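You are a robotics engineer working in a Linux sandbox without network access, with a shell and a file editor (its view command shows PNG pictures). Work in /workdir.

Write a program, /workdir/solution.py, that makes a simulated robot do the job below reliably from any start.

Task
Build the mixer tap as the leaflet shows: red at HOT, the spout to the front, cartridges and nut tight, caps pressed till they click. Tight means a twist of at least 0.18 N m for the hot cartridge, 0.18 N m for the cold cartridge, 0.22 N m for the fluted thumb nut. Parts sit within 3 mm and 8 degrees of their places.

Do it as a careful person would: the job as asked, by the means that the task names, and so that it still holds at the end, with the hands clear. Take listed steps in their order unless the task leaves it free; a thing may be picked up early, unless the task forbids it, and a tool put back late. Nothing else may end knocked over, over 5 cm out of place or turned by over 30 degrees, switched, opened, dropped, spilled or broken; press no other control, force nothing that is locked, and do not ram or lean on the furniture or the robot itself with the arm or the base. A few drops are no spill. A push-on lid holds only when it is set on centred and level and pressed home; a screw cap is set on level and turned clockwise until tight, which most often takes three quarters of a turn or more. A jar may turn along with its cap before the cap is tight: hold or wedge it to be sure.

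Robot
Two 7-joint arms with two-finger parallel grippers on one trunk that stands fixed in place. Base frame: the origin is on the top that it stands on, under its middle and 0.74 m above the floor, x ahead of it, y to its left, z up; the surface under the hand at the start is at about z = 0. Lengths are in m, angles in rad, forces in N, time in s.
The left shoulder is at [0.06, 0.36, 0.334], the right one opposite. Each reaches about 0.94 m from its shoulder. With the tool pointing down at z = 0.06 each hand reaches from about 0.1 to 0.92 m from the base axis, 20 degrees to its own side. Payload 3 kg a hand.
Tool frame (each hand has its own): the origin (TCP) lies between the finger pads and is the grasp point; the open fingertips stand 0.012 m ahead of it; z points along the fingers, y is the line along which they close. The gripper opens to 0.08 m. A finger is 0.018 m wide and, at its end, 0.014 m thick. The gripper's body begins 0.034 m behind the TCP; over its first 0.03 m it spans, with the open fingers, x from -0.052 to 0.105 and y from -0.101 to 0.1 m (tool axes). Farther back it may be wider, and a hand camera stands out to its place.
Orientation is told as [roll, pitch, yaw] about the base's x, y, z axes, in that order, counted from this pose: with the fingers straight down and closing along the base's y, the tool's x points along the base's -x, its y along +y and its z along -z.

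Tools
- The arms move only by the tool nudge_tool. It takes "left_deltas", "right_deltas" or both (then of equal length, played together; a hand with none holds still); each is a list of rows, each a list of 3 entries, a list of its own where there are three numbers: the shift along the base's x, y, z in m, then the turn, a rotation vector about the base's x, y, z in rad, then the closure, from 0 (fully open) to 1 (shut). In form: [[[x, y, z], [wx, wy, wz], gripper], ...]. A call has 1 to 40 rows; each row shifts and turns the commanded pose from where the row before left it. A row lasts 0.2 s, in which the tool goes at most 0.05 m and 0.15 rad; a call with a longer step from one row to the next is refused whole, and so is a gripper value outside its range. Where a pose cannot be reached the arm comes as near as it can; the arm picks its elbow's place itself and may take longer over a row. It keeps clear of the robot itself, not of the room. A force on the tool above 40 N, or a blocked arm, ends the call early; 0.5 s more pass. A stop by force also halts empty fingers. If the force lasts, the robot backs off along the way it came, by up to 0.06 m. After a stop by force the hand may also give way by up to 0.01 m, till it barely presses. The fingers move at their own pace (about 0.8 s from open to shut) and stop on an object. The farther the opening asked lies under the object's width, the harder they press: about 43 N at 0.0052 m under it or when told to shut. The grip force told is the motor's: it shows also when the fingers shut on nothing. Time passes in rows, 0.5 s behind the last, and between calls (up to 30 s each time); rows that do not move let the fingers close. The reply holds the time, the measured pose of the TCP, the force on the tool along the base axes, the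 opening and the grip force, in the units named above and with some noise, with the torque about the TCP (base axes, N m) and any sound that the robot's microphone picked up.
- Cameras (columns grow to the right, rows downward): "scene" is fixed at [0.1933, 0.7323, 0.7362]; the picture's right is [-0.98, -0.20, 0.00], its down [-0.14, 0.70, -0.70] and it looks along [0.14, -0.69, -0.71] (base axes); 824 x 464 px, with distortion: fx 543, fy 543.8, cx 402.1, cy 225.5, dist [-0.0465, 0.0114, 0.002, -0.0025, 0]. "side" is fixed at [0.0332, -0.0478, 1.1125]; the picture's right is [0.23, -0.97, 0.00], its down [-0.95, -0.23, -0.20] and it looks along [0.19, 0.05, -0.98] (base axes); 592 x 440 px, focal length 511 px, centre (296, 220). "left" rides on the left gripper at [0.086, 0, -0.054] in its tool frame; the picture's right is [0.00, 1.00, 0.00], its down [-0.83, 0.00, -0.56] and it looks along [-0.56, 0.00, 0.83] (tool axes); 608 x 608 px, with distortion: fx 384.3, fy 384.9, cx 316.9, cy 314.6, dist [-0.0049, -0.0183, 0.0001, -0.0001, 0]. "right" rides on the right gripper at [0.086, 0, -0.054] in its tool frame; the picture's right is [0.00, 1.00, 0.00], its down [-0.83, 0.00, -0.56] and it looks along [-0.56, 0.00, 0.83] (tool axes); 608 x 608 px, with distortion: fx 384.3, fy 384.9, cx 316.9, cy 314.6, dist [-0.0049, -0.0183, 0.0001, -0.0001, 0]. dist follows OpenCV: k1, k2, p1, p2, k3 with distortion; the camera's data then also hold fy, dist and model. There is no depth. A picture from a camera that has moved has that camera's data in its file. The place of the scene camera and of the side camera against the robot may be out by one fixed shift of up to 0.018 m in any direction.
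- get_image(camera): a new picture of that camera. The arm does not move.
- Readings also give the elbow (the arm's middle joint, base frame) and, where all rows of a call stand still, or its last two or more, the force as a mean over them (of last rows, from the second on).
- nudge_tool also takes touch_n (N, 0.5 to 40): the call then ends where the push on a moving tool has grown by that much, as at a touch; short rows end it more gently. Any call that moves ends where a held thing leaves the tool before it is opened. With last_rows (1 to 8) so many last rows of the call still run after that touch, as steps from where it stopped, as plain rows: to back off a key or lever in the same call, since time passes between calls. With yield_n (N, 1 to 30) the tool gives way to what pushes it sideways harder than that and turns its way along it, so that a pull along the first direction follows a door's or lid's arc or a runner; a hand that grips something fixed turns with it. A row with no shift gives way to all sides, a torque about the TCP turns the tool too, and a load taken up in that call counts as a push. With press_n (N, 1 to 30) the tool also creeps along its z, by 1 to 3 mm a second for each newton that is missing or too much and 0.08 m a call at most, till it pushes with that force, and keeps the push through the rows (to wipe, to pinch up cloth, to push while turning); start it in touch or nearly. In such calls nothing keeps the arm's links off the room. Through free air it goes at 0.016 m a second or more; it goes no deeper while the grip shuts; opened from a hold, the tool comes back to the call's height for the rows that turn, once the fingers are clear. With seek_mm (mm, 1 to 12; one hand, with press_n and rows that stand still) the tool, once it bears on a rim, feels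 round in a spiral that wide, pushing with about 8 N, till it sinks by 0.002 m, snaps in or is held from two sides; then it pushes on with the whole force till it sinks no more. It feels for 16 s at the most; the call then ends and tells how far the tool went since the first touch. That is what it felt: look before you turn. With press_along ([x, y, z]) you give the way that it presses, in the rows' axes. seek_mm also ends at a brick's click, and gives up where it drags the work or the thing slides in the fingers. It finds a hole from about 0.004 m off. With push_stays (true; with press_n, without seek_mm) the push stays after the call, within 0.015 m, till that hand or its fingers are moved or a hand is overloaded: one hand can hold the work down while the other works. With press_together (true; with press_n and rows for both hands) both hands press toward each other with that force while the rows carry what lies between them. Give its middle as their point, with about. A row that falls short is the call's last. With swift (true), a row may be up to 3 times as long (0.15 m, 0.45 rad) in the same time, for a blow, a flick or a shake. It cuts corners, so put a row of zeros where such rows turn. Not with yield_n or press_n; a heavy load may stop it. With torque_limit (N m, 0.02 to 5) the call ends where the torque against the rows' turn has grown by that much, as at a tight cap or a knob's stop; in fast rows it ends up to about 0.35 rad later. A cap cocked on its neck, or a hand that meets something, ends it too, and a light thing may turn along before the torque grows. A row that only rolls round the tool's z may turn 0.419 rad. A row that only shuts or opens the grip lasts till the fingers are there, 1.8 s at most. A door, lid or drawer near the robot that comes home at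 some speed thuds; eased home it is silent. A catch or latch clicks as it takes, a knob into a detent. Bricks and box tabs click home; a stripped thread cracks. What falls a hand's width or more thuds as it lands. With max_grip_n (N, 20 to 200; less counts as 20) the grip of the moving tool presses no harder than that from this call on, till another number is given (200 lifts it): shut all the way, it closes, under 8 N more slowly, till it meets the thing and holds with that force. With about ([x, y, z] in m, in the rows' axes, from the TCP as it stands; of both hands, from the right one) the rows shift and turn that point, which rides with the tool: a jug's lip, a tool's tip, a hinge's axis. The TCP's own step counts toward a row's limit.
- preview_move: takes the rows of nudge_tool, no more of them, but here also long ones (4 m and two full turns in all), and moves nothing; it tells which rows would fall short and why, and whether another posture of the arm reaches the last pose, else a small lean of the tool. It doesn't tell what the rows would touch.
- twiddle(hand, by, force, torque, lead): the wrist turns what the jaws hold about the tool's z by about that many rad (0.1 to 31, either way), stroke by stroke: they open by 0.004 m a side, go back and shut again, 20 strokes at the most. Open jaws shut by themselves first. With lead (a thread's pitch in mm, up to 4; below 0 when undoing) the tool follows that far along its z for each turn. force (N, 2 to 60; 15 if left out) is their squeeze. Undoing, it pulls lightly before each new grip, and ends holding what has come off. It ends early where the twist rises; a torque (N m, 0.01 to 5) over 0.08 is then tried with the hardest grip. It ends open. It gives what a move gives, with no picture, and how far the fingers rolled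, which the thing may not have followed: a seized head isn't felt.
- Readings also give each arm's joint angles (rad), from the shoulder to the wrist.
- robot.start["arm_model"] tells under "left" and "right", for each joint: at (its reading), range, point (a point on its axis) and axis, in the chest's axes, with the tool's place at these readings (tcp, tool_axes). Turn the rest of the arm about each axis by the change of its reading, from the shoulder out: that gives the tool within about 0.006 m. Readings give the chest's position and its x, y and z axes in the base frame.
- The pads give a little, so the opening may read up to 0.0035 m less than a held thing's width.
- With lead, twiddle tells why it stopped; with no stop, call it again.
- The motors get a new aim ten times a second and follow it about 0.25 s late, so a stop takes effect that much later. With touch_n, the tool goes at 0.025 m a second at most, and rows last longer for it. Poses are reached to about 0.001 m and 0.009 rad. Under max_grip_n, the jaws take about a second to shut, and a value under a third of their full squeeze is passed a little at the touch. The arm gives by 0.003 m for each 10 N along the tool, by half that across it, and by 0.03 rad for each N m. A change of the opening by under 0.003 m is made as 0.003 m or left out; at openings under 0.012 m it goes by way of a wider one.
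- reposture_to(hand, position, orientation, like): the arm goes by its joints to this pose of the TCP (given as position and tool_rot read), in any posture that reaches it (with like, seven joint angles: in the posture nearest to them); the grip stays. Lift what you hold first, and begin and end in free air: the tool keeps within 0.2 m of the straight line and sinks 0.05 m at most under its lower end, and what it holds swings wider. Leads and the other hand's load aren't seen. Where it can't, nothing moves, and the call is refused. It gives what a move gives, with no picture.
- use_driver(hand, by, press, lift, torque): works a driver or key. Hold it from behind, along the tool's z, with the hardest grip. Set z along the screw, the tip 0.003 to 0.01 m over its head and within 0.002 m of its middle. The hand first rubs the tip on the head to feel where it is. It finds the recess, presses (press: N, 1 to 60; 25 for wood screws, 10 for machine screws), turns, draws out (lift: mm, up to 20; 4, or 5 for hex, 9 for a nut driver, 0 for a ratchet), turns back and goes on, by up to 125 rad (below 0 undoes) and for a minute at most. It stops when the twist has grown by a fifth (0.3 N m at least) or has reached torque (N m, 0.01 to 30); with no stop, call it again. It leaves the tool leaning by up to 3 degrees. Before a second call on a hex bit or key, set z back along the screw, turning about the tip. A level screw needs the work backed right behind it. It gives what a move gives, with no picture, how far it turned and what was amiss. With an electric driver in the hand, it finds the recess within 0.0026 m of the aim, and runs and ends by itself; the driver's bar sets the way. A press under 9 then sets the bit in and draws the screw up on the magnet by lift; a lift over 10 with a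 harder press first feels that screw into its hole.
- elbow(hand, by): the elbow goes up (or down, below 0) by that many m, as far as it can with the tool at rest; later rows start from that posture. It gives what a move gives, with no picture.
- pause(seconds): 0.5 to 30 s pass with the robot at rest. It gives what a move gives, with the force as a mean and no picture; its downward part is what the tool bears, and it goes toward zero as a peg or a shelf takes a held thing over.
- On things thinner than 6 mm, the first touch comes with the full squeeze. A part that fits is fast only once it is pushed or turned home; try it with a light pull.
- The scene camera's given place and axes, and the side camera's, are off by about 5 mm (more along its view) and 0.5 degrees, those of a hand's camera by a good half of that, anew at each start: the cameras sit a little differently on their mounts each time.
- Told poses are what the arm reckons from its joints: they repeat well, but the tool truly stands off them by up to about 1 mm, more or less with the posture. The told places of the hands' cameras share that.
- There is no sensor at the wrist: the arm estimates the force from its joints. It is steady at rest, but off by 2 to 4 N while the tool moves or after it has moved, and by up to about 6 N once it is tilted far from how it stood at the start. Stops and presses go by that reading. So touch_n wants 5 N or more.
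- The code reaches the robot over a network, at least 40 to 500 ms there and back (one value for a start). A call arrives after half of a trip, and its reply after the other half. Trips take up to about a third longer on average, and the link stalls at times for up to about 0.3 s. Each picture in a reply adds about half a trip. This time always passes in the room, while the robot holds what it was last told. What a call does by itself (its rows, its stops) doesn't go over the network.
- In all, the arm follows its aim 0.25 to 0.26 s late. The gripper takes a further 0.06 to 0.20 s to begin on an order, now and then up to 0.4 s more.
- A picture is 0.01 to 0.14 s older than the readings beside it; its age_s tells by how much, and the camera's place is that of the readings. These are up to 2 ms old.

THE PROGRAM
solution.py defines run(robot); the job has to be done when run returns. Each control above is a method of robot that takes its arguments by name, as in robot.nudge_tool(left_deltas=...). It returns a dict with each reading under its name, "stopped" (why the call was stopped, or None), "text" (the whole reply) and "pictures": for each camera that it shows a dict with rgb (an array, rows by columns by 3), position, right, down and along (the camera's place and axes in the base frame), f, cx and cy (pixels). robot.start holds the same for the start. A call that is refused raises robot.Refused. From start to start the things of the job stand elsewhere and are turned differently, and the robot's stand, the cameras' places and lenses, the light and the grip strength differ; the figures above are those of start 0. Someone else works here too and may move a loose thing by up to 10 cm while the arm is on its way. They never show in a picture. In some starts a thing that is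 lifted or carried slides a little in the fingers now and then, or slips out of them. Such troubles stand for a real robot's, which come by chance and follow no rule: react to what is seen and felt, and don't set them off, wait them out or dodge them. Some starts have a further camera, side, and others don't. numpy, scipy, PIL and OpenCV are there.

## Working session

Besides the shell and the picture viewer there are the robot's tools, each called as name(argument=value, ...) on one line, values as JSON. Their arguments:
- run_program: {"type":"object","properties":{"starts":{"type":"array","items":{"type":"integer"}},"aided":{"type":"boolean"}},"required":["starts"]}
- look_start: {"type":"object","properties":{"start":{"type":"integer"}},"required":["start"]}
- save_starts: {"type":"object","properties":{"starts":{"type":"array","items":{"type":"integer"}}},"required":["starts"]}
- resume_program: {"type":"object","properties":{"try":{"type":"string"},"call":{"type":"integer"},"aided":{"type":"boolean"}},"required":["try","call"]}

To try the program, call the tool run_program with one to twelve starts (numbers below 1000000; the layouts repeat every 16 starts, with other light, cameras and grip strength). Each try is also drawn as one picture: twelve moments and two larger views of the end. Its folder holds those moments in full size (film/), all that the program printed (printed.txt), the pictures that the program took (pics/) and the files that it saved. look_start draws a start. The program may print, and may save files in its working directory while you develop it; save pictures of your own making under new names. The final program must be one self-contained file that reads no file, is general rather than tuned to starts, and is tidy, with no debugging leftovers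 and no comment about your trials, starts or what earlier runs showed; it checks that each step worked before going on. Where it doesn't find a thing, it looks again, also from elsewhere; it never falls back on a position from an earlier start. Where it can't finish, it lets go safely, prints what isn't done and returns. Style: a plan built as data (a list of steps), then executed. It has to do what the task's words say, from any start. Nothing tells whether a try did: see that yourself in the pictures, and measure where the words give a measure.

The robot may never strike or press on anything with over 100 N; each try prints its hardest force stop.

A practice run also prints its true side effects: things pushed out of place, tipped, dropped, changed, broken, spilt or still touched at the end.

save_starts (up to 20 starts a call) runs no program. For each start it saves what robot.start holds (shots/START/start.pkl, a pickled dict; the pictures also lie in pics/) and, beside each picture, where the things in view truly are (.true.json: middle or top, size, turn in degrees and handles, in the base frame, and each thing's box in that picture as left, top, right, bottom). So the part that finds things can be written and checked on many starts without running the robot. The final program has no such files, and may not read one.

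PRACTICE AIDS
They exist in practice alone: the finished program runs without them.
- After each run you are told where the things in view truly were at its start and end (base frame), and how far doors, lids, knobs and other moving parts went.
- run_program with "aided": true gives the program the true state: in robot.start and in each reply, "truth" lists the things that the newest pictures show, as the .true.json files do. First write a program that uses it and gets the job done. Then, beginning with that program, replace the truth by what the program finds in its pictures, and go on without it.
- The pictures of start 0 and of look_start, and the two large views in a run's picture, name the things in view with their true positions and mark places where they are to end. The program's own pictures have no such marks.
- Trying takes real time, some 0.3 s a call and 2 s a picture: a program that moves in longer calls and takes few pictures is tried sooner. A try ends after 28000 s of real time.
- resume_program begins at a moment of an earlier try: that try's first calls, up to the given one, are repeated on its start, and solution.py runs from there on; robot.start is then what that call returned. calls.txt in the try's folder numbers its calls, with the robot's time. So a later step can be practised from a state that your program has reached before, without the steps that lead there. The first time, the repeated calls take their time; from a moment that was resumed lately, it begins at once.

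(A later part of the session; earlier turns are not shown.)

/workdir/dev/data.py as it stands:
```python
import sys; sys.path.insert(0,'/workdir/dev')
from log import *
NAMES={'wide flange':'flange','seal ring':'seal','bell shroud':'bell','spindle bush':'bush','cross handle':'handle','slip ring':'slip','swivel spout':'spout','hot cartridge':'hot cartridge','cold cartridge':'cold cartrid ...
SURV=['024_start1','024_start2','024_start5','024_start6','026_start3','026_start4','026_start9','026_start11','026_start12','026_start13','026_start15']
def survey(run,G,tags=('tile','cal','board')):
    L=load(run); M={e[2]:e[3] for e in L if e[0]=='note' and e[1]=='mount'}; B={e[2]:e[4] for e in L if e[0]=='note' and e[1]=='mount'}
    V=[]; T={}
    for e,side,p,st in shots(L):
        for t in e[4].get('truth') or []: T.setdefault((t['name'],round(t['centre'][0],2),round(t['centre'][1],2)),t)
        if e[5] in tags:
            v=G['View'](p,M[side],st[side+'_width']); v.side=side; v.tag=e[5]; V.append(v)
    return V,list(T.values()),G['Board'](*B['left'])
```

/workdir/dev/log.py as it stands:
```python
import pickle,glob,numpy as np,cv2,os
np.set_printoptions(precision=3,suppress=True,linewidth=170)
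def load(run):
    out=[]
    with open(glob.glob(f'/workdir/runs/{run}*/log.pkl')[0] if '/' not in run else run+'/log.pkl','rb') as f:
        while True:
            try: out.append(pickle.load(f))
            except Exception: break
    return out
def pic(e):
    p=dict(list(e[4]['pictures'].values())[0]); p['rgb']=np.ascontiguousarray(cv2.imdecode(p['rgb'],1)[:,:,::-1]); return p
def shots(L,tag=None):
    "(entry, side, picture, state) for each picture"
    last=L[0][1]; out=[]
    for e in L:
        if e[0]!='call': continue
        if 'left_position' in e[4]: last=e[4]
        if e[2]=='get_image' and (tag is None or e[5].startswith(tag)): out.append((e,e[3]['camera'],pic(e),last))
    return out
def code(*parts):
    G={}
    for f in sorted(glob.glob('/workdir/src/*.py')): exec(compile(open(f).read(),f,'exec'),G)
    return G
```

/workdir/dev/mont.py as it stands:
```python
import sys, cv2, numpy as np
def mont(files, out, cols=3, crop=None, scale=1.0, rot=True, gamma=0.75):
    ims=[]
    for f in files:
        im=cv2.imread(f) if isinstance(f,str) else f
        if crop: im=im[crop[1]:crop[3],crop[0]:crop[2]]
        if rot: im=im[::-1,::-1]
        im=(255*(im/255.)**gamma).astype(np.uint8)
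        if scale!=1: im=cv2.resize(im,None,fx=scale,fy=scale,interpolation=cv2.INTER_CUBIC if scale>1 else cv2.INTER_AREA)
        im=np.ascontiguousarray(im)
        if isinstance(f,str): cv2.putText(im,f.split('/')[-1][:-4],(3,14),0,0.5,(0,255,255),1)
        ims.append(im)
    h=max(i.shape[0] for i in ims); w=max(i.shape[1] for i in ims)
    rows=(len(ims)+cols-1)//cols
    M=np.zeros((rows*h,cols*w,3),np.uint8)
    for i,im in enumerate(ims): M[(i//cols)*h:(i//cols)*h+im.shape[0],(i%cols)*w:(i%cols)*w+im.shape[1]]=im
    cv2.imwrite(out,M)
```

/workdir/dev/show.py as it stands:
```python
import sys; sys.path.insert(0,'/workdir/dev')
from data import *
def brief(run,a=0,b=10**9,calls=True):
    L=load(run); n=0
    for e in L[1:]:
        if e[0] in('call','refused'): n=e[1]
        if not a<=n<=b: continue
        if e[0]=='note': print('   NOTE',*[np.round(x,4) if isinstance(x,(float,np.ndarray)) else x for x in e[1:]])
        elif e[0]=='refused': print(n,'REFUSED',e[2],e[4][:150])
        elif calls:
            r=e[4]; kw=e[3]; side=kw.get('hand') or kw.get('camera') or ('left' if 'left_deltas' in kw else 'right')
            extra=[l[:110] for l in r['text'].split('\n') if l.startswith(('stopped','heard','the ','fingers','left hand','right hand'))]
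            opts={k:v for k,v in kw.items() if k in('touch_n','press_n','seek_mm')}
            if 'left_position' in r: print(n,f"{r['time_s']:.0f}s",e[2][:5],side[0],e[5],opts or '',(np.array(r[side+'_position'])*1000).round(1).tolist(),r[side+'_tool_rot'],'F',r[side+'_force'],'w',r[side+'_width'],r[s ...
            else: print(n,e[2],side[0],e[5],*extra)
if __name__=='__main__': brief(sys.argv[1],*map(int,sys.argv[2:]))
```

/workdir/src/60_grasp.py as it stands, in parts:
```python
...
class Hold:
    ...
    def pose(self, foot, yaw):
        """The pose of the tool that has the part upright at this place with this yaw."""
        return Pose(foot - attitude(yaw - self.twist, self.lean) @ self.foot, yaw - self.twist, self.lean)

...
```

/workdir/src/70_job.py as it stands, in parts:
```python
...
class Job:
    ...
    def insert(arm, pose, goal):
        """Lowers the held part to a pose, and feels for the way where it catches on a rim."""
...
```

View /workdir/tmp/a.png

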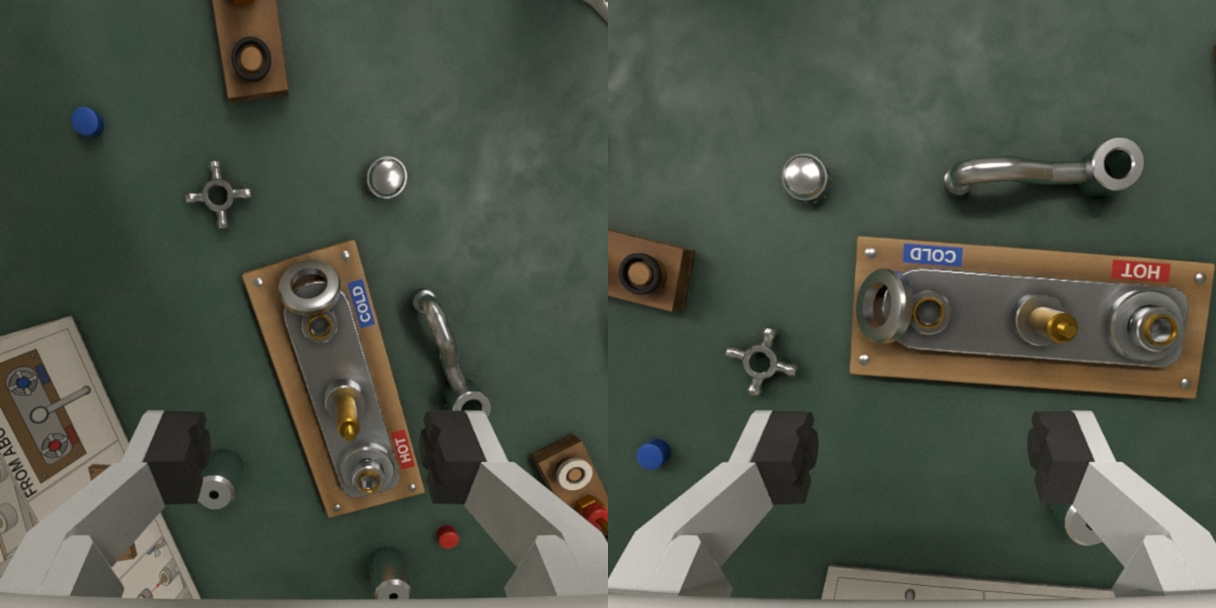

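```bash
cd /workdir && python dev/show.py 030_start13 76 103 | cut -c1-260
```

```text
76 143s nudge r done flange  [369.5, -208.3, 93.3] [-0.002, -0.004, 1.571] F [-0.6, 0.0, -1.2] w 0.06 0.1
77 144s nudge r done flange  [369.1, -208.8, 160.2] [-0.002, -0.004, 1.571] F [-0.1, 0.5, -2.3] w 0.06 0.0
   NOTE done flange [ 0.369 -0.208  0.024] 1.0472
   NOTE step set the seal on the hot seat
   NOTE plan seal right {'at': array([ 0.246, -0.351,  0.039]), 'yaw': np.float64(0.26179938779914935), 'lean': 0.65} 0.0504 0.4004 False
78 149s nudge r done flange  [369.3, -208.7, 160.4] [-0.002, -0.004, 1.571] F [0.0, 0.2, -2.2] w 0.0501 0.1
79 151s repos r done flange  [245.7, -351.1, 160.0] [-0.002, 0.647, 0.258] F [-0.4, -0.2, -0.4] w 0.0501 0.1
80 preview_move r done flange
81 155s nudge r done flange {'touch_n': 8} [246.1, -350.9, 94.3] [0.0, 0.647, 0.262] F [-2.2, -0.9, 0.9] w 0.0501 0.1
82 get_image r pre seal
   NOTE pre seal [ 0.246 -0.351  0.024] 1.0472 [ 0.248 -0.35   0.024] 1.0472 0.313 0.9134
83 156s nudge r pre seal  [248.1, -349.7, 69.7] [0.0, 0.647, 0.262] F [-1.9, -0.1, -0.3] w 0.0501 0.0
84 158s nudge r pre seal {'touch_n': 6} [248.1, -349.6, 38.7] [0.0, 0.647, 0.262] F [-1.1, -1.7, 1.1] w 0.0501 0.0
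85 159s nudge r pre seal  [248.1, -349.6, 38.8] [0.0, 0.647, 0.262] F [-1.0, -1.8, 1.0] w 0.029 2.6
86 preview_move r carry seal
87 162s nudge r carry seal  [257.0, -276.9, 40.0] [0.001, 0.651, 0.414] F [-1.8, -2.0, -0.1] w 0.0281 0.1 stopped in row 7 (right hand): the held thing left the tool; the commanded pose is now the measured one
   NOTE trouble set the seal on the hot seat the seal slipped out of the right hand
   NOTE step set the seal on the hot seat
88 164s nudge r carry seal  [256.6, -277.0, 160.2] [0.004, 0.648, 0.414] F [-1.0, -0.8, -0.6] w 0.0281 0.0
89 165s repos r tile  [265.1, -264.4, 269.8] [-0.004, 0.494, 1.002] F [-1.9, -1.1, -0.8] w 0.0281 0.1
90 get_image r tile
91 167s repos r tile  [277.7, -281.1, 209.8] [0.003, 0.501, -0.204] F [-2.4, -0.4, 0.0] w 0.0281 0.0
92 get_image r tile
   NOTE plan seal right {'at': array([ 0.247, -0.305,  0.017]), 'yaw': np.float64(-4.974188368183839), 'lean': 0.8} 0.0504 0.6982 False
93 174s nudge r tile  [277.5, -280.9, 209.8] [0.003, 0.499, -0.199] F [-2.2, -0.5, 0.0] w 0.0501 0.0
94 176s repos r tile  [247.2, -304.4, 160.0] [0.002, 0.801, 1.318] F [0.3, -1.0, -0.1] w 0.0501 0.1
95 preview_move r tile
96 180s nudge r tile {'touch_n': 8} [247.1, -304.5, 71.9] [0.0, 0.799, 1.311] F [0.3, -0.9, 0.9] w 0.0501 0.1
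97 get_image r pre seal
   NOTE pre seal [ 0.246 -0.307  0.   ] 0.0 [ 0.246 -0.306  0.   ] 0.0 0.2842 0.7548
98 182s nudge r pre seal  [247.1, -304.4, 46.6] [0.0, 0.801, 1.311] F [0.0, -1.7, 1.4] w 0.0501 0.1
99 184s nudge r pre seal {'touch_n': 6} [247.0, -304.0, 15.9] [0.0, 0.801, 1.311] F [0.8, -0.5, 0.5] w 0.0501 0.0
100 185s nudge r pre seal  [246.9, -304.0, 15.9] [0.0, 0.799, 1.313] F [0.6, -0.5, 0.5] w 0.0283 0.1
101 186s nudge r pre seal  [246.9, -304.1, 15.9] [0.0, 0.799, 1.313] F [0.6, -0.6, 0.3] w 0.0504 0.1
   NOTE trouble set the seal on the hot seat the jaws did not close on the seal as they should
   NOTE step set the seal on the hot seat
102 187s nudge r pre seal  [246.9, -304.3, 71.2] [0.0, 0.799, 1.313] F [0.8, -1.2, -0.4] w 0.0504 0.0
103 188s nudge r pre seal  [247.0, -305.3, 159.3] [0.0, 0.796, 1.313] F [-0.4, -0.6, -1.8] w 0.0504 0.0
```

```bash
cd /workdir && python dev/show.py 030_start11 394 470 | grep -v tile | cut -c1-260
```

```text
394 802s nudge r done slip ring  [370.2, -129.4, 123.2] [0.004, 0.0, 2.36] F [-1.6, 0.6, 1.2] w 0.0421 0.2
395 802s nudge r done slip ring  [369.6, -129.9, 159.7] [0.002, 0.0, 2.358] F [-0.6, 0.0, -0.7] w 0.0421 0.1
   NOTE done slip ring [ 0.37 -0.13  0.04] 1.0472
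   NOTE step set the spout on the middle seat
   NOTE plan spout right {'at': array([ 0.189, -0.019,  0.034]), 'yaw': np.float64(-3.3733593632418835), 'lean': 0} 0.056 0.0059 False
396 804s nudge r done slip ring  [369.8, -129.8, 159.9] [0.004, 0.0, 2.36] F [-0.5, 0.0, -0.5] w 0.0561 0.1
397 806s repos r done slip ring  [188.2, -19.1, 160.0] [0.0, 0.005, 2.908] F [-0.2, -0.8, 1.3] w 0.0561 0.1
398 preview_move r done slip ring
399 809s nudge r done slip ring {'touch_n': 8} [189.2, -18.9, 88.4] [-0.002, -0.001, 2.906] F [-0.2, 0.3, 1.6] w 0.0561 0.1
400 get_image r pre spout
   NOTE pre spout [ 0.189 -0.019  0.   ] -0.7554 [ 0.19 -0.02  0.  ] -0.7572 0.4299 0.9242
401 810s nudge r pre spout  [189.9, -20.0, 63.4] [-0.002, -0.001, 2.906] F [-1.5, 0.5, 1.1] w 0.0561 0.2
402 812s nudge r pre spout {'touch_n': 6} [190.5, -19.7, 33.6] [-0.002, -0.001, 2.906] F [-0.3, -0.1, 1.9] w 0.0561 0.0
403 814s nudge r pre spout  [190.4, -19.8, 33.6] [-0.002, 0.0, 2.906] F [-0.4, -0.3, 1.9] w 0.0357 23.5
404 preview_move r carry spout
405 819s nudge r carry spout  [370.6, -129.4, 132.8] [-0.003, 0.004, 0.611] F [-0.4, -0.3, -1.7] w 0.0357 24.2
406 820s nudge r insert spout {'touch_n': 6} [370.9, -129.2, 132.5] [-0.004, 0.004, 0.613] F [-0.3, 0.6, -0.8] w 0.0357 24.2 stopped in row 3 (right hand): the force on the tool changed by as much as was asked; the commanded pose now l
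407 821s nudge r insert spout {'touch_n': 9} [371.3, -129.2, 132.3] [0.0, 0.0, 0.612] F [-1.4, -0.2, 0.1] w 0.0357 23.5 stopped in row 4 (right hand): the force on the tool changed by as much as was asked; the commanded pose now l
408 830s nudge r insert spout {'press_n': 10, 'seek_mm': 4} [369.9, -130.8, 115.5] [0.002, -0.004, 0.614] F [-1.1, 0.9, 1.3] w 0.0357 24.1 the right tool went since the first touch: [-0.0006, -0.0018, -0.0167] stopped in row 3 (right hand): it sank and bears a
409 831s nudge r insert spout {'touch_n': 9} [370.4, -130.9, 115.1] [0.002, -0.002, 0.614] F [0.3, 0.3, -0.3] w 0.0357 23.9 stopped in row 5 (right hand): the force on the tool changed by as much as was asked; the commanded pose now l
   NOTE in spout 0.0815 0.045
410 833s nudge r insert spout {'touch_n': 8} [370.3, -130.8, 119.9] [0.002, -0.004, 0.614] F [0.3, 0.0, -1.4] w 0.0357 24.5
   NOTE trouble set the spout on the middle seat the spout did not go onto its place
   NOTE step set the spout on the middle seat
411 preview_move r carry spout
412 838s nudge r carry spout  [179.9, -74.5, 40.8] [0.011, 0.004, 1.218] F [-0.3, -0.1, 1.6] w 0.0347 24.0
413 840s nudge r insert spout {'touch_n': 6} [180.5, -74.6, 34.4] [0.011, 0.005, 1.218] F [-1.8, -0.1, 2.8] w 0.0347 23.7
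   NOTE in spout 0.0008 0.0
414 841s nudge r insert spout  [180.5, -74.8, 33.2] [0.003, 0.002, 1.218] F [-1.4, 0.0, 1.3] w 0.0445 0.0
415 842s nudge r insert spout  [180.5, -75.2, 73.9] [0.002, 0.002, 1.218] F [-1.5, 0.1, -0.7] w 0.0445 0.1
416 843s nudge r insert spout  [180.6, -75.5, 88.5] [0.002, 0.002, 1.218] F [-0.2, -0.4, -0.9] w 0.0445 0.1
417 844s nudge r insert spout  [180.1, -75.5, 160.9] [0.002, 0.0, 1.218] F [-0.4, 0.1, 0.0] w 0.0445 0.0
   NOTE plan spout right {'at': array([ 0.182, -0.073,  0.036]), 'yaw': np.float64(-5.307742141920441), 'lean': 0.2} 0.056 0.0744 False
426 get_image r pre spout
   NOTE pre spout [ 0.181 -0.073  0.   ] -2.6897 [ 0.18  -0.074  0.   ] -2.7085 0.402 0.8992
427 857s nudge r pre spout  [180.6, -74.7, 65.2] [-0.003, 0.202, 0.958] F [0.3, -0.9, 1.8] w 0.0555 0.1
428 859s nudge r pre spout {'touch_n': 6} [180.6, -74.3, 35.5] [-0.003, 0.201, 0.958] F [-1.7, -0.3, 0.8] w 0.0555 0.1
429 861s nudge r pre spout  [180.6, -74.4, 35.5] [-0.002, 0.201, 0.958] F [-1.6, -0.4, 1.0] w 0.0357 23.7
430 preview_move r carry spout
431 865s nudge r carry spout  [370.2, -129.9, 134.7] [-0.005, 0.199, 0.609] F [-0.1, 0.0, 0.1] w 0.0356 24.2
432 866s nudge r insert spout {'touch_n': 6} [369.8, -129.5, 132.9] [-0.005, 0.199, 0.611] F [-0.5, -0.2, -0.2] w 0.0356 23.5 stopped in row 3 (right hand): the force on the tool changed by as much as was asked; the commanded pose now l
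433 868s nudge r insert spout {'touch_n': 9} [370.1, -129.3, 132.8] [-0.005, 0.199, 0.611] F [-1.2, -0.5, 1.6] w 0.0356 23.8 stopped in row 4 (right hand): the force on the tool changed by as much as was asked; the commanded pose now l
434 874s nudge r insert spout {'press_n': 10, 'seek_mm': 4} [369.3, -130.9, 119.0] [0.004, 0.213, 0.611] F [-0.4, -0.4, 2.1] w 0.0356 23.4 the right tool went since the first touch: [-0.0007, -0.0013, -0.0138] stopped in row 3 (right hand): it sank and bears a
435 876s nudge r insert spout {'touch_n': 9} [369.8, -130.6, 118.8] [0.004, 0.213, 0.611] F [-1.0, -0.3, 0.5] w 0.0356 24.4 stopped in row 4 (right hand): the force on the tool changed by as much as was asked; the commanded pose now l
   NOTE in spout 0.0833 0.045
436 877s nudge r insert spout {'touch_n': 8} [369.2, -130.7, 123.4] [0.003, 0.215, 0.611] F [-1.4, -0.8, -1.6] w 0.0356 23.6
   NOTE trouble set the spout on the middle seat the spout did not go onto its place
   NOTE step set the spout on the middle seat
437 preview_move r carry spout
438 884s nudge r carry spout  [179.8, -74.4, 41.8] [0.007, 0.195, 1.222] F [-1.2, -0.2, 1.7] w 0.0347 22.0
439 885s nudge r insert spout {'touch_n': 6} [180.1, -74.3, 35.3] [0.005, 0.196, 1.22] F [-1.2, 0.2, 1.8] w 0.0347 21.2
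   NOTE in spout -0.0002 0.0
440 886s nudge r insert spout  [180.0, -74.3, 35.3] [0.005, 0.196, 1.22] F [-1.2, -0.2, 1.6] w 0.0445 0.1
441 887s nudge r insert spout  [180.0, -73.9, 75.7] [0.005, 0.194, 1.22] F [-1.2, -0.2, 0.4] w 0.0445 0.0
442 888s nudge r insert spout  [179.8, -74.4, 90.2] [0.005, 0.196, 1.22] F [-1.1, -0.9, -0.3] w 0.0445 0.1
443 889s nudge r insert spout  [179.8, -74.0, 160.4] [0.005, 0.194, 1.22] F [-0.1, -0.2, -0.6] w 0.0445 0.1
   NOTE plan spout right {'at': array([ 0.182, -0.071,  0.036]), 'yaw': np.float64(-5.299523314146466), 'lean': 0.2} 0.056 0.0645 False
452 get_image r pre spout
   NOTE pre spout [ 0.181 -0.071  0.   ] -2.6815 [ 0.18  -0.072  0.   ] -2.6928 0.3997 0.8995
453 902s nudge r pre spout  [180.7, -72.0, 65.4] [0.0, 0.199, 0.974] F [-0.4, 0.6, 0.5] w 0.0555 0.1
454 904s nudge r pre spout {'touch_n': 6} [181.1, -71.9, 35.2] [0.0, 0.199, 0.974] F [-1.6, -0.3, 2.6] w 0.0555 0.1
455 906s nudge r pre spout  [181.0, -71.9, 35.2] [0.0, 0.199, 0.976] F [-1.3, -0.4, 2.6] w 0.0357 23.9
456 preview_move r carry spout
457 910s nudge r carry spout  [370.4, -130.3, 134.2] [-0.002, 0.203, 0.609] F [-1.1, -1.0, -0.1] w 0.0347 21.3
458 913s nudge r insert spout {'touch_n': 6} [370.8, -129.6, 123.1] [-0.002, 0.201, 0.609] F [-1.0, -0.1, 0.6] w 0.0347 21.9 stopped in row 9 (right hand): the force on the tool changed by as much as was asked; the commanded pose now l
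459 914s nudge r insert spout {'touch_n': 9} [370.8, -129.3, 123.0] [-0.002, 0.201, 0.609] F [0.0, -0.6, 1.2] w 0.0347 21.3 stopped in row 4 (right hand): the force on the tool changed by as much as was asked; the commanded pose now l
460 931s nudge r insert spout {'press_n': 10, 'seek_mm': 4} [367.4, -126.3, 120.4] [-0.003, 0.197, 0.609] F [-1.5, -0.1, 8.8] w 0.0347 21.5 the right tool went since the first touch: [-0.0035, 0.0028, -0.0027]
461 933s nudge r insert spout {'touch_n': 9} [367.0, -126.4, 120.3] [-0.002, 0.202, 0.609] F [-1.9, 0.0, -1.0] w 0.0347 21.8 stopped in row 4 (right hand): the force on the tool changed by as much as was asked; the commanded pose now l
   NOTE in spout 0.0851 0.045
462 934s nudge r insert spout {'touch_n': 8} [366.6, -126.8, 125.1] [-0.002, 0.202, 0.609] F [-1.7, 0.2, -2.5] w 0.0347 21.3
   NOTE trouble set the spout on the middle seat the spout did not go onto its place
   NOTE step set the spout on the middle seat
463 preview_move r carry spout
464 940s nudge r carry spout  [179.4, -73.4, 41.9] [0.005, 0.206, 1.228] F [-1.6, 0.9, 0.8] w 0.0352 23.0
465 941s nudge r insert spout {'touch_n': 6} [180.3, -73.4, 35.5] [0.007, 0.201, 1.225] F [-0.3, 0.7, 3.8] w 0.0348 21.6
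   NOTE in spout 0.0003 0.0
466 942s nudge r insert spout  [180.1, -73.4, 35.3] [0.009, 0.202, 1.227] F [-1.2, 0.8, 1.3] w 0.0438 0.0
467 943s nudge r insert spout  [179.9, -74.4, 75.5] [0.0, 0.199, 1.226] F [-1.5, -1.4, 0.2] w 0.0438 0.2
468 944s nudge r insert spout  [179.8, -74.3, 89.9] [0.0, 0.199, 1.226] F [-1.1, -0.1, 0.1] w 0.0438 0.1
469 945s nudge r insert spout  [179.7, -74.5, 160.4] [-0.002, 0.197, 1.227] F [-0.3, -0.4, 0.4] w 0.0438 0.0
```

```bash
cd /workdir && cat > tmp/t20.py <<'E'
import sys; sys.path.insert(0,'/workdir/dev')
from log import *
for d in sorted(glob.glob('/workdir/runs/029_*')+glob.glob('/workdir/runs/030_*')):
    L=load(d); out=[]
    for e in L[1:]:
        if e[0]=='note' and e[1]=='plan' and e[2]=='spout': side=e[3]; pose=e[4]
        if e[0]=='note' and e[1]=='pre' and e[2]=='spout':
            tw=(np.degrees(e[6]-pose['yaw'])+180)%360-180; out.append(f"\n   {side} lean {pose['lean']} twist {tw:.0f} z0 {pose['at'][2]*1e3:.1f}:")
        if e[0]=='call' and e[5] in('insert spout','carry spout') and 'left_position' in e[4]:
            r=e[4]
            if r[side+'_grip_force']>5: out.append(f"{r[side+'_position'][2]*1e3:.0f}{'*' if r['stopped'] else ''}{'S' if 'seek_mm' in e[3] else ''}(w{r[side+'_width']*1e3:.1f},{r[side+'_grip_force']:.0f})")
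        if e[0]=='call' and e[5] in('hover spout','done spout') and e[2]=='get_image':
            out+= [f"[{e[5][:4]} tilt {t['tilt']}]" for t in e[4].get('truth') or [] if 'spout' in t['name']]
    print(d.split('/')[-1],*out)
E
python tmp/t20.py | cut -c1-250
```

```text
Traceback (most recent call last):
  File "/workdir/tmp/t20.py", line 8, in <module>
    tw=(np.degrees(e[6]-pose['yaw'])+180)%360-180; out.append(f"\n   {side} lean {pose['lean']} twist {tw:.0f} z0 {pose['at'][2]*1e3:.1f}:")
                        ^^^^
NameError: name 'pose' is not defined
```

```bash
cd /workdir && python - <<'E'
import sys; sys.path.insert(0,'dev')
from log import *
L=load('030_start11')
S=shots(L)
ims=[]
for e,side,p,st in S:
    if e[1] in (400,426,452) or 469<e[1]<478:
        ims.append(p['rgb'][:,:,::-1])
        print(e[1],[t for t in e[4]['truth'] if 'spout' in t['name']])
ims=ims[:6]
from mont import mont
mont(ims,'tmp/a.png',cols=3,scale=0.75,rot=False)
E
```

```text
400 [{'name': 'swivel spout', 'centre': [0.226, -0.054, 0.023], 'size': [0.036, 0.136, 0.046], 'yaw': 46.0, 'tilt': 0, 'foot_top_z': [0.0, 0.046]}]
426 [{'name': 'swivel spout', 'centre': [0.135, -0.095, 0.023], 'size': [0.036, 0.136, 0.046], 'yaw': -66.0, 'tilt': 0, 'foot_top_z': [0.0, 0.046]}]
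452 [{'name': 'swivel spout', 'centre': [0.135, -0.094, 0.023], 'size': [0.036, 0.136, 0.046], 'yaw': -65.0, 'tilt': 0, 'foot_top_z': [0.0, 0.046]}]
471 [{'name': 'swivel spout', 'centre': [0.15, -0.03, 0.015], 'size': [0.036, 0.136, 0.046], 'yaw': -28.0, 'tilt': 90, 'foot_top_z': [-0.008, 0.037]}]
473 [{'name': 'swivel spout', 'centre': [0.15, -0.03, 0.015], 'size': [0.036, 0.136, 0.046], 'yaw': -28.0, 'tilt': 90, 'foot_top_z': [-0.008, 0.037]}]
475 [{'name': 'swivel spout', 'centre': [0.15, -0.03, 0.015], 'size': [0.036, 0.136, 0.046], 'yaw': -28.0, 'tilt': 90, 'foot_top_z': [-0.008, 0.037]}]
477 [{'name': 'swivel spout', 'centre': [0.15, -0.03, 0.015], 'size': [0.036, 0.136, 0.046], 'yaw': -28.0, 'tilt': 90, 'foot_top_z': [-0.008, 0.037]}]
```

View /workdir/tmp/a.png

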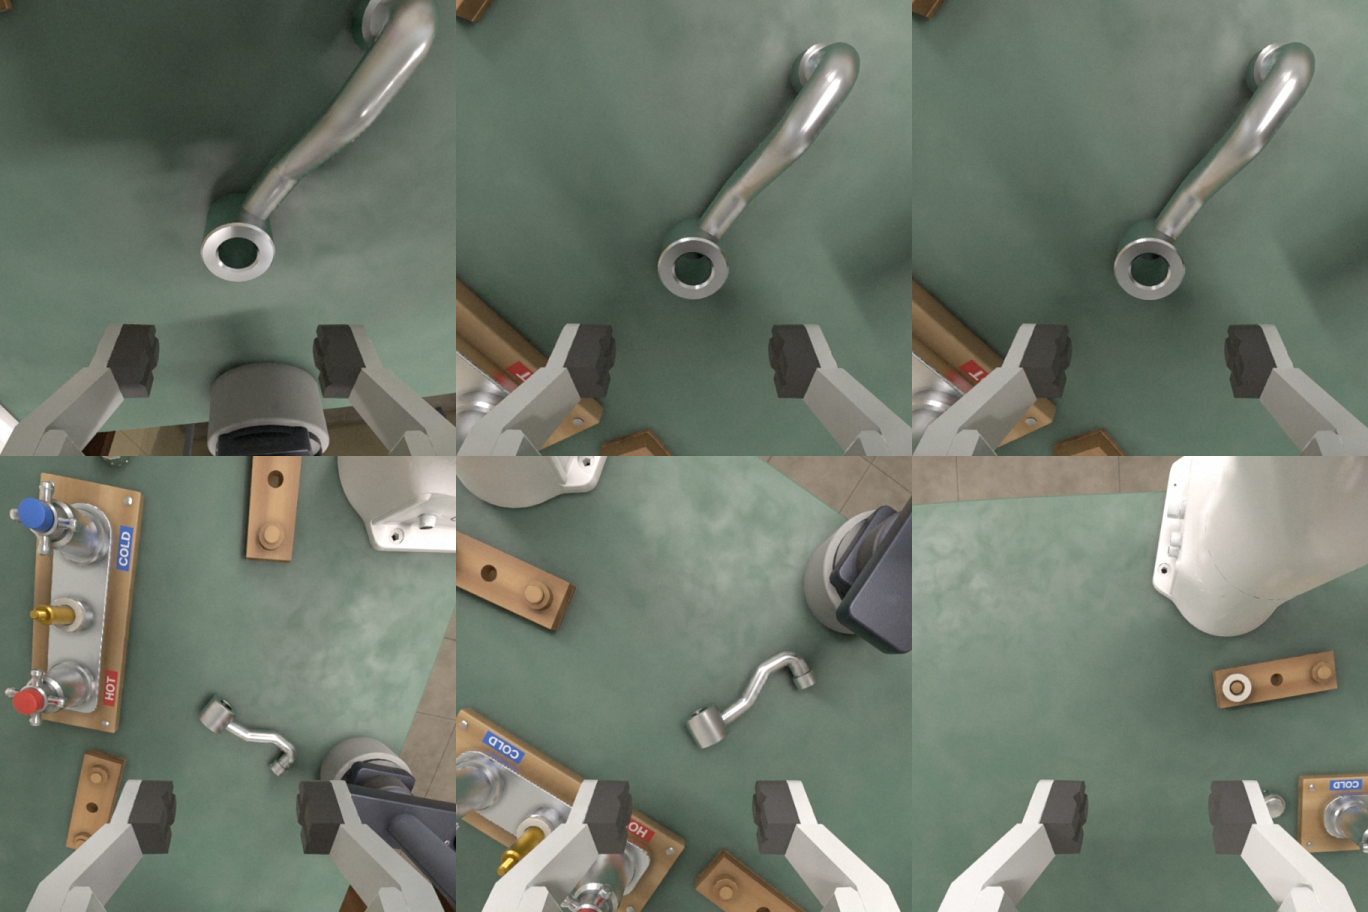

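```bash
cd /workdir && cat > tmp/t20.py <<'E'
import sys; sys.path.insert(0,'/workdir/dev')
from log import *
for d in sorted(sum([glob.glob(f'/workdir/runs/{a}_*') for a in sys.argv[1:]],[])):
    L=load(d); out=[]; last=L[0][1]; side=None
    for e in L[1:]:
        if e[0]=='call' and 'left_position' in e[4]: last=e[4]
        if e[0]=='call' and e[2]=='get_image' and e[5]=='pre spout': side=e[3]['camera']
        if e[0]=='note' and e[1]=='pre' and e[2]=='spout':
            _,lean,yaw=last[side+'_tool_rot']
            tw=(np.degrees(e[6]-yaw)+180)%360-180; out.append(f"\n   {side} lean {lean:.2f} twist {tw:.0f} z0 {last[side+'_position'][2]*1e3-55:.1f}:")
        if e[0]=='call' and e[5] in('insert spout','carry spout','hover spout') and 'left_position' in e[4]:
            r=e[4]
            if r[side+'_grip_force']>5: out.append(f"{r[side+'_position'][2]*1e3:.0f}{'*' if r['stopped'] else ''}{'S' if 'seek_mm' in e[3] else ''}(w{r[side+'_width']*1e3:.1f},{r[side+'_grip_force']:.0f})")
        if e[0]=='call' and 'spout' in e[5] and e[2]=='get_image' and e[5]!='pre spout':
            out+= [f"[{e[5][:4]} tilt {t['tilt']}]" for t in e[4].get('truth') or [] if 'spout' in t['name'] and t['tilt']]
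    if out: print(d.split('/')[-1],*out)
E
python tmp/t20.py 027 028 029 030 | cut -c1-200
```

```text
029_start0 
   left lean 0.00 twist 135 z0 33.5: 46(w34.5,42) 33(w34.5,43) 
   left lean 0.00 twist 178 z0 34.3: 46(w35.7,43) 33*(w35.7,43) 
   left lean 0.00 twist 180 z0 34.0: 46(w35.7,43) 33(w35.7,43)
029_start1 
   left lean 0.35 twist 134 z0 36.3: 134(w34.6,30) 81(w34.6,30) [done tilt 3]
029_start5 
   right lean 0.00 twist 137 z0 34.1:
029_start6 
   left lean -0.00 twist 45 z0 34.3: [hove tilt 1] 132(w34.7,25) 79(w34.7,25) [done tilt 3]
029_start7 
   right lean 0.20 twist 137 z0 35.6: 133(w34.6,31) 80(w34.6,31) [done tilt 3]
029_start8 
   right lean 0.00 twist 151 z0 33.3: [hove tilt 1] 131(w35.9,27) 79(w35.9,27) [done tilt 3]
030_start0 
   right lean 0.00 twist -136 z0 33.6: 138(w34.5,44) 133(w34.5,43) 79*(w34.5,43) [done tilt 3] [spou tilt 3]
030_start10 
   right lean 0.00 twist -137 z0 33.8: 132(w34.6,26) 79(w34.6,27) [done tilt 2] [spou tilt 2]
030_start11 
   right lean -0.00 twist 150 z0 33.4: 133(w35.7,24) 132*(w35.7,24) 132*(w35.7,24) 116*S(w35.7,24) 115*(w35.7,24) 120(w35.7,24) 41(w34.7,24) 34(w34.7,24) 
   right lean 0.20 twist 149 z0 35.3: 135(w35.6,24) 133*(w35.6,24) 133*(w35.6,24) 119*S(w35.6,23) 119*(w35.6,24) 123(w35.6,24) 42(w34.7,22) 35(w34.7,21) 
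   right lean 0.20 twist 149 z0 35.2: 134(w34.7,21) 123*(w34.7,22) 123*(w34.7,21) 120S(w34.7,22) 120*(w34.7,22) 125(w34.7,21) 42(w35.2,23) 36(w34.8,22)
030_start12 
   left lean 0.65 twist 134 z0 36.7: 136(w34.5,39) 84(w34.5,40) [done tilt 3] [spou tilt 2]
030_start14 
   right lean -0.00 twist -134 z0 34.1: 133(w34.5,24) 85*(w34.5,24) 80*(w34.5,24) [done tilt 3] [spou tilt 2]
030_start15 
   right lean 0.20 twist -30 z0 35.1: 134(w35.6,25) 132*(w35.6,25) 132*(w35.6,25) 118*S(w35.6,25) 118*(w35.6,25) 123(w35.6,25) 40(w35.6,25) 35(w35.6,25) 
   left lean -0.00 twist -135 z0 34.0: 132(w34.5,26) 79*(w34.5,25) [done tilt 3] [spou tilt 3] [spou tilt 2]
030_start5 
   right lean 0.00 twist 135 z0 34.0: 66(w34.6,28) 38(w34.6,28) 33*(w34.6,28) 
   right lean 0.35 twist 47 z0 36.1: 135(w34.6,28) 81(w34.6,28) [done tilt 3] [spou tilt 3] [spou tilt 3]
030_start9 
   right lean 0.00 twist 153 z0 33.9: 133(w35.5,25) 131*(w35.5,24) 131*(w35.5,25) 116*S(w35.5,24) 116*(w35.5,25) 121(w35.5,24) 40(w35.5,24) 33(w35.5,25) 
   right lean 0.00 twist -47 z0 33.9: 132(w34.7,25) 90*(w34.7,26) 79(w34.7,24) [done tilt 3] [spou tilt 2]
```

```bash
cd /workdir && cat > tmp/t21.py <<'E'
import sys; sys.path.insert(0,'/workdir/dev')
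from log import *
from collections import defaultdict
W=defaultdict(list)
for d in sorted(sum([glob.glob(f'/workdir/runs/{a}_*') for a in sys.argv[1:]],[])):
    L=load(d); last=L[0][1]; pend=None; t0=None
    for e in L[1:]:
        if e[0]=='call' and e[2]=='get_image' and e[5].startswith('pre '): side=e[3]['camera']; T=e[4].get('truth') or []
        if e[0]=='note' and e[1]=='pre':
            pend=e[2]; tr=min(T,key=lambda t:np.hypot(*(np.array(t['centre'][:2])-e[5][:2]))) if T else None
        if e[0]=='call' and 'left_position' in e[4]:
            r=e[4]
            if pend and e[2]=='nudge_tool' and r[side+'_width']<last[side+'_width']-0.003:
                _,lean,yaw=r[side+'_tool_rot']
                W[pend].append(((tr['yaw']-np.degrees(yaw))%90 if tr else -1,r[side+'_width']*1e3,r[side+'_grip_force'],lean)); pend=None; t0=r['time_s']; p0=r[side+'_position']; nm=e[5]
            if 'left the tool' in r['text']: print(d[-11:],e[1],nm,e[5],e[2],f"dt {r['time_s']-t0:.1f}",p0,r[side+'_position'],r['stopped'][:20],[l for l in r['text'].split('\n') if 'heard' in l])
            last=r
for k in ('seal','slip ring','flange','bell','bush','nut','red cap'):
    print(k,' '.join(f'{a:.0f}°:{w:.1f}/{f:.0f}' for a,w,f,l in sorted(W[k])))
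E
python tmp/t21.py 027 028 029 030
```

```text
Traceback (most recent call last):
  File "/workdir/tmp/t21.py", line 10, in <module>
    pend=e[2]; tr=min(T,key=lambda t:np.hypot(*(np.array(t['centre'][:2])-e[5][:2]))) if T else None
                  ~~~^^^^^^^^^^^^^^^^^^^^^^^^^^^^^^^^^^^^^^^^^^^^^^^^^^^^^^^^^^^^^^^^
  File "/workdir/tmp/t21.py", line 10, in <lambda>
    pend=e[2]; tr=min(T,key=lambda t:np.hypot(*(np.array(t['centre'][:2])-e[5][:2]))) if T else None
                                                ~~~~~~~~~~~~~~~~~~~~~~~~~^~~~~~~~~
ValueError: operands could not be broadcast together with shapes (2,) (0,) 
```

```bash
cd /workdir && python dev/show.py 030_start11 314 325 | cut -c1-230; python dev/show.py 030_start14 119 128 | cut -c1-230;  python dev/show.py 030_start9 340 347 | cut -c1-230; python dev/show.py 030_start0 416 430 | cut -c1-230
```

```text
314 664s nudge r done handle  [369.9, -207.2, 159.8] [0.002, 0.0, 2.356] F [-0.8, -0.6, -0.8] w 0.0384 0.1
   NOTE done handle [ 0.37  -0.207  0.085] 0.0
   NOTE step press the part on the cold seat home
315 666s nudge r done handle  [369.7, -208.3, 159.9] [0.002, 0.0, 2.356] F [-0.8, 0.3, -0.6] w 0.0134 0.2
316 670s repos r done handle  [370.0, -207.5, 160.1] [-0.002, -0.002, 0.002] F [0.1, -0.1, 1.5] w 0.0134 0.1
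317 preview_move r done handle
318 671s nudge r press handle  [370.0, -207.3, 123.4] [-0.002, -0.002, 0.003] F [-0.2, 0.5, 0.2] w 0.0134 0.1
319 674s nudge r press handle {'touch_n': 6} [369.9, -207.1, 103.6] [-0.002, -0.002, 0.003] F [0.7, -0.8, 1.2] w 0.0134 0.1
320 675s nudge r press handle {'touch_n': 27} [369.7, -207.1, 103.4] [-0.002, -0.002, 0.003] F [-1.1, -0.3, 1.1] w 0.0134 0.0 stopped in row 4 (right hand): the force on the tool passed its limit at 40 N (the readings are from aft
   NOTE press handle 0.0774 [] 27
321 676s nudge r press handle  [369.7, -207.0, 103.7] [-0.002, -0.002, 0.003] F [-0.1, -0.2, 1.3] w 0.0134 0.0 stopped in row 1 (right hand): the force on the tool passed its limit at 40 N (the readings are from after the
322 677s nudge r press handle  [369.3, -207.2, 157.7] [-0.002, -0.002, 0.003] F [-0.4, 0.3, -0.7] w 0.0134 0.0
323 677s nudge r press handle  [370.4, -207.4, 159.1] [-0.002, -0.002, 0.003] F [0.2, 0.4, -0.5] w 0.0134 0.1
   NOTE step set the red cap on the hot seat
   NOTE plan red cap right {'at': array([0.498, 0.16 , 0.014]), 'yaw': np.float64(-0.5235987755982988), 'lean': 0} 0.042 0.0024 False
324 680s nudge r press handle  [370.3, -207.4, 159.4] [-0.002, -0.002, 0.003] F [-0.5, 0.3, 0.2] w 0.0423 0.0
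325 683s repos r press handle  [497.9, 160.0, 160.3] [-0.005, 0.001, -0.525] F [0.5, -0.2, 0.0] w 0.0423 0.0
119 236s nudge r pre hot cartridge {'touch_n': 6} [257.1, 173.6, 32.1] [-0.007, -0.004, 0.579] F [-0.5, 0.4, 0.9] w 0.0378 0.1
120 237s nudge r pre hot cartridge  [257.0, 173.7, 32.3] [-0.002, 0.005, 0.58] F [-1.5, 0.0, 0.7] w 0.0246 23.9
121 preview_move r carry hot cartridge
122 243s nudge r carry hot cartridge  [368.8, -52.4, 82.9] [0.0, 0.0, 0.686] F [-0.2, 0.9, -0.1] w 0.0246 24.0
123 246s nudge r insert hot cartridge {'touch_n': 6} [369.4, -52.0, 74.1] [0.0, 0.0, 0.686] F [0.4, -0.2, 0.4] w 0.0243 24.0 stopped in row 7 (right hand): the force on the tool passed its limit at 40 N (the readings are from afte
124 247s nudge r insert hot cartridge {'touch_n': 9} [369.8, -52.5, 72.5] [0.0, 0.0, 0.684] F [2.9, -3.4, 4.6] w 0.0243 23.5
   NOTE in hot cartridge 0.0462 0.045
125 248s nudge r insert hot cartridge  [369.7, -52.6, 72.4] [0.002, 0.002, 0.686] F [-0.3, 0.6, 1.2] w 0.0372 0.0
126 250s nudge r insert hot cartridge  [368.9, -51.7, 110.6] [0.002, 0.0, 0.686] F [-0.3, -0.2, -0.9] w 0.0372 0.0
127 get_image r done hot cartridge
128 251s nudge r done hot cartridge  [369.1, -52.5, 126.0] [0.002, 0.0, 0.686] F [-0.2, 0.0, -0.1] w 0.0372 0.0
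340 preview_move l press red cap
341 836s nudge l press red cap {'touch_n': 8} [429.2, -131.6, 69.2] [-0.005, 0.0, 2.354] F [0.1, -0.7, 0.6] w 0.0423 0.0
342 get_image l pre blue cap
   NOTE pre blue cap [ 0.429 -0.132  0.   ] 0.0 [ 0.432 -0.131  0.   ] 0.0 0.3698 0.8897
343 838s nudge l pre blue cap  [431.7, -131.0, 44.4] [-0.004, 0.0, 2.354] F [-0.1, -1.9, 1.7] w 0.0423 0.0
344 840s nudge l pre blue cap {'touch_n': 6} [431.9, -130.9, 13.4] [-0.005, 0.002, 2.354] F [0.4, -1.8, 2.4] w 0.0423 0.1
345 842s nudge l pre blue cap  [431.9, -131.0, 13.6] [-0.004, 0.002, 2.354] F [0.5, -1.8, 2.4] w 0.0 19.7
346 843s nudge l pre blue cap  [431.9, -131.0, 13.6] [-0.004, 0.002, 2.354] F [0.4, -1.8, 2.4] w 0.0415 0.0
   NOTE trouble set the blue cap on the cold seat the jaws did not close on the blue cap as they should
   NOTE step set the blue cap on the cold seat
347 844s nudge l pre blue cap  [431.9, -131.1, 68.7] [-0.004, 0.002, 2.354] F [-0.3, -0.9, -1.4] w 0.0415 0.1
416 940s nudge r done spout  [368.8, -29.9, 159.4] [0.002, -0.002, -0.693] F [-2.1, 1.8, -0.6] w 0.0534 0.0
417 942s repos r done spout  [285.0, -186.9, 189.7] [0.004, 0.471, -0.344] F [-2.6, 2.0, -1.9] w 0.0534 0.1
418 944s repos r done spout  [199.2, -344.2, 159.5] [0.009, 0.949, 0.003] F [-1.7, 3.2, -3.7] w 0.0534 0.0
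419 preview_move r done spout
420 947s nudge r done spout {'touch_n': 8} [199.2, -344.2, 93.1] [0.004, 0.951, 0.0] F [-1.8, 2.5, -3.1] w 0.0534 0.1
421 get_image r pre slip ring
   NOTE pre slip ring [ 0.195 -0.344  0.024] 1.8326 [ 0.196 -0.345  0.024] 1.8326 0.6311 0.96
422 949s nudge r pre slip ring  [201.0, -344.5, 67.8] [0.004, 0.951, 0.0] F [-1.7, 2.7, -1.2] w 0.0534 0.0
423 951s nudge r pre slip ring {'touch_n': 6} [200.7, -344.8, 37.6] [0.003, 0.949, 0.0] F [-3.4, 2.8, -2.7] w 0.0534 0.0
424 952s nudge r pre slip ring  [200.7, -344.8, 37.6] [0.003, 0.949, 0.0] F [-3.3, 2.8, -2.5] w 0.0318 42.9
   NOTE trouble set the slip ring on the middle seat the right hand cannot bring the slip ring to its place
   NOTE step set the slip ring on the middle seat
425 preview_move r carry slip ring
426 957s nudge r carry slip ring  [364.6, -339.1, 19.3] [0.003, 0.953, -0.086] F [-3.1, 3.5, -2.1] w 0.0318 43.1
427 959s nudge r insert slip ring {'touch_n': 6} [364.9, -339.2, 15.8] [0.002, 0.95, -0.085] F [-3.1, 3.1, -2.1] w 0.0318 43.1 stopped in row 4 (right hand): the force on the tool changed by as much as was asked; the commanded pos
428 960s nudge r insert slip ring {'touch_n': 9} [364.9, -339.1, 15.7] [0.002, 0.95, -0.085] F [-3.3, 3.9, -0.3] w 0.0318 42.9 stopped in row 2 (right hand): the force on the tool changed by as much as was asked; the commanded pos
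   NOTE in slip ring 0.0021 0.0
429 961s nudge r insert slip ring  [364.9, -339.2, 15.7] [0.002, 0.948, -0.085] F [-2.7, 3.2, -2.0] w 0.042 0.0
430 962s nudge r insert slip ring  [364.6, -339.1, 53.4] [0.002, 0.948, -0.087] F [-3.0, 3.5, -5.7] w 0.042 0.1
```

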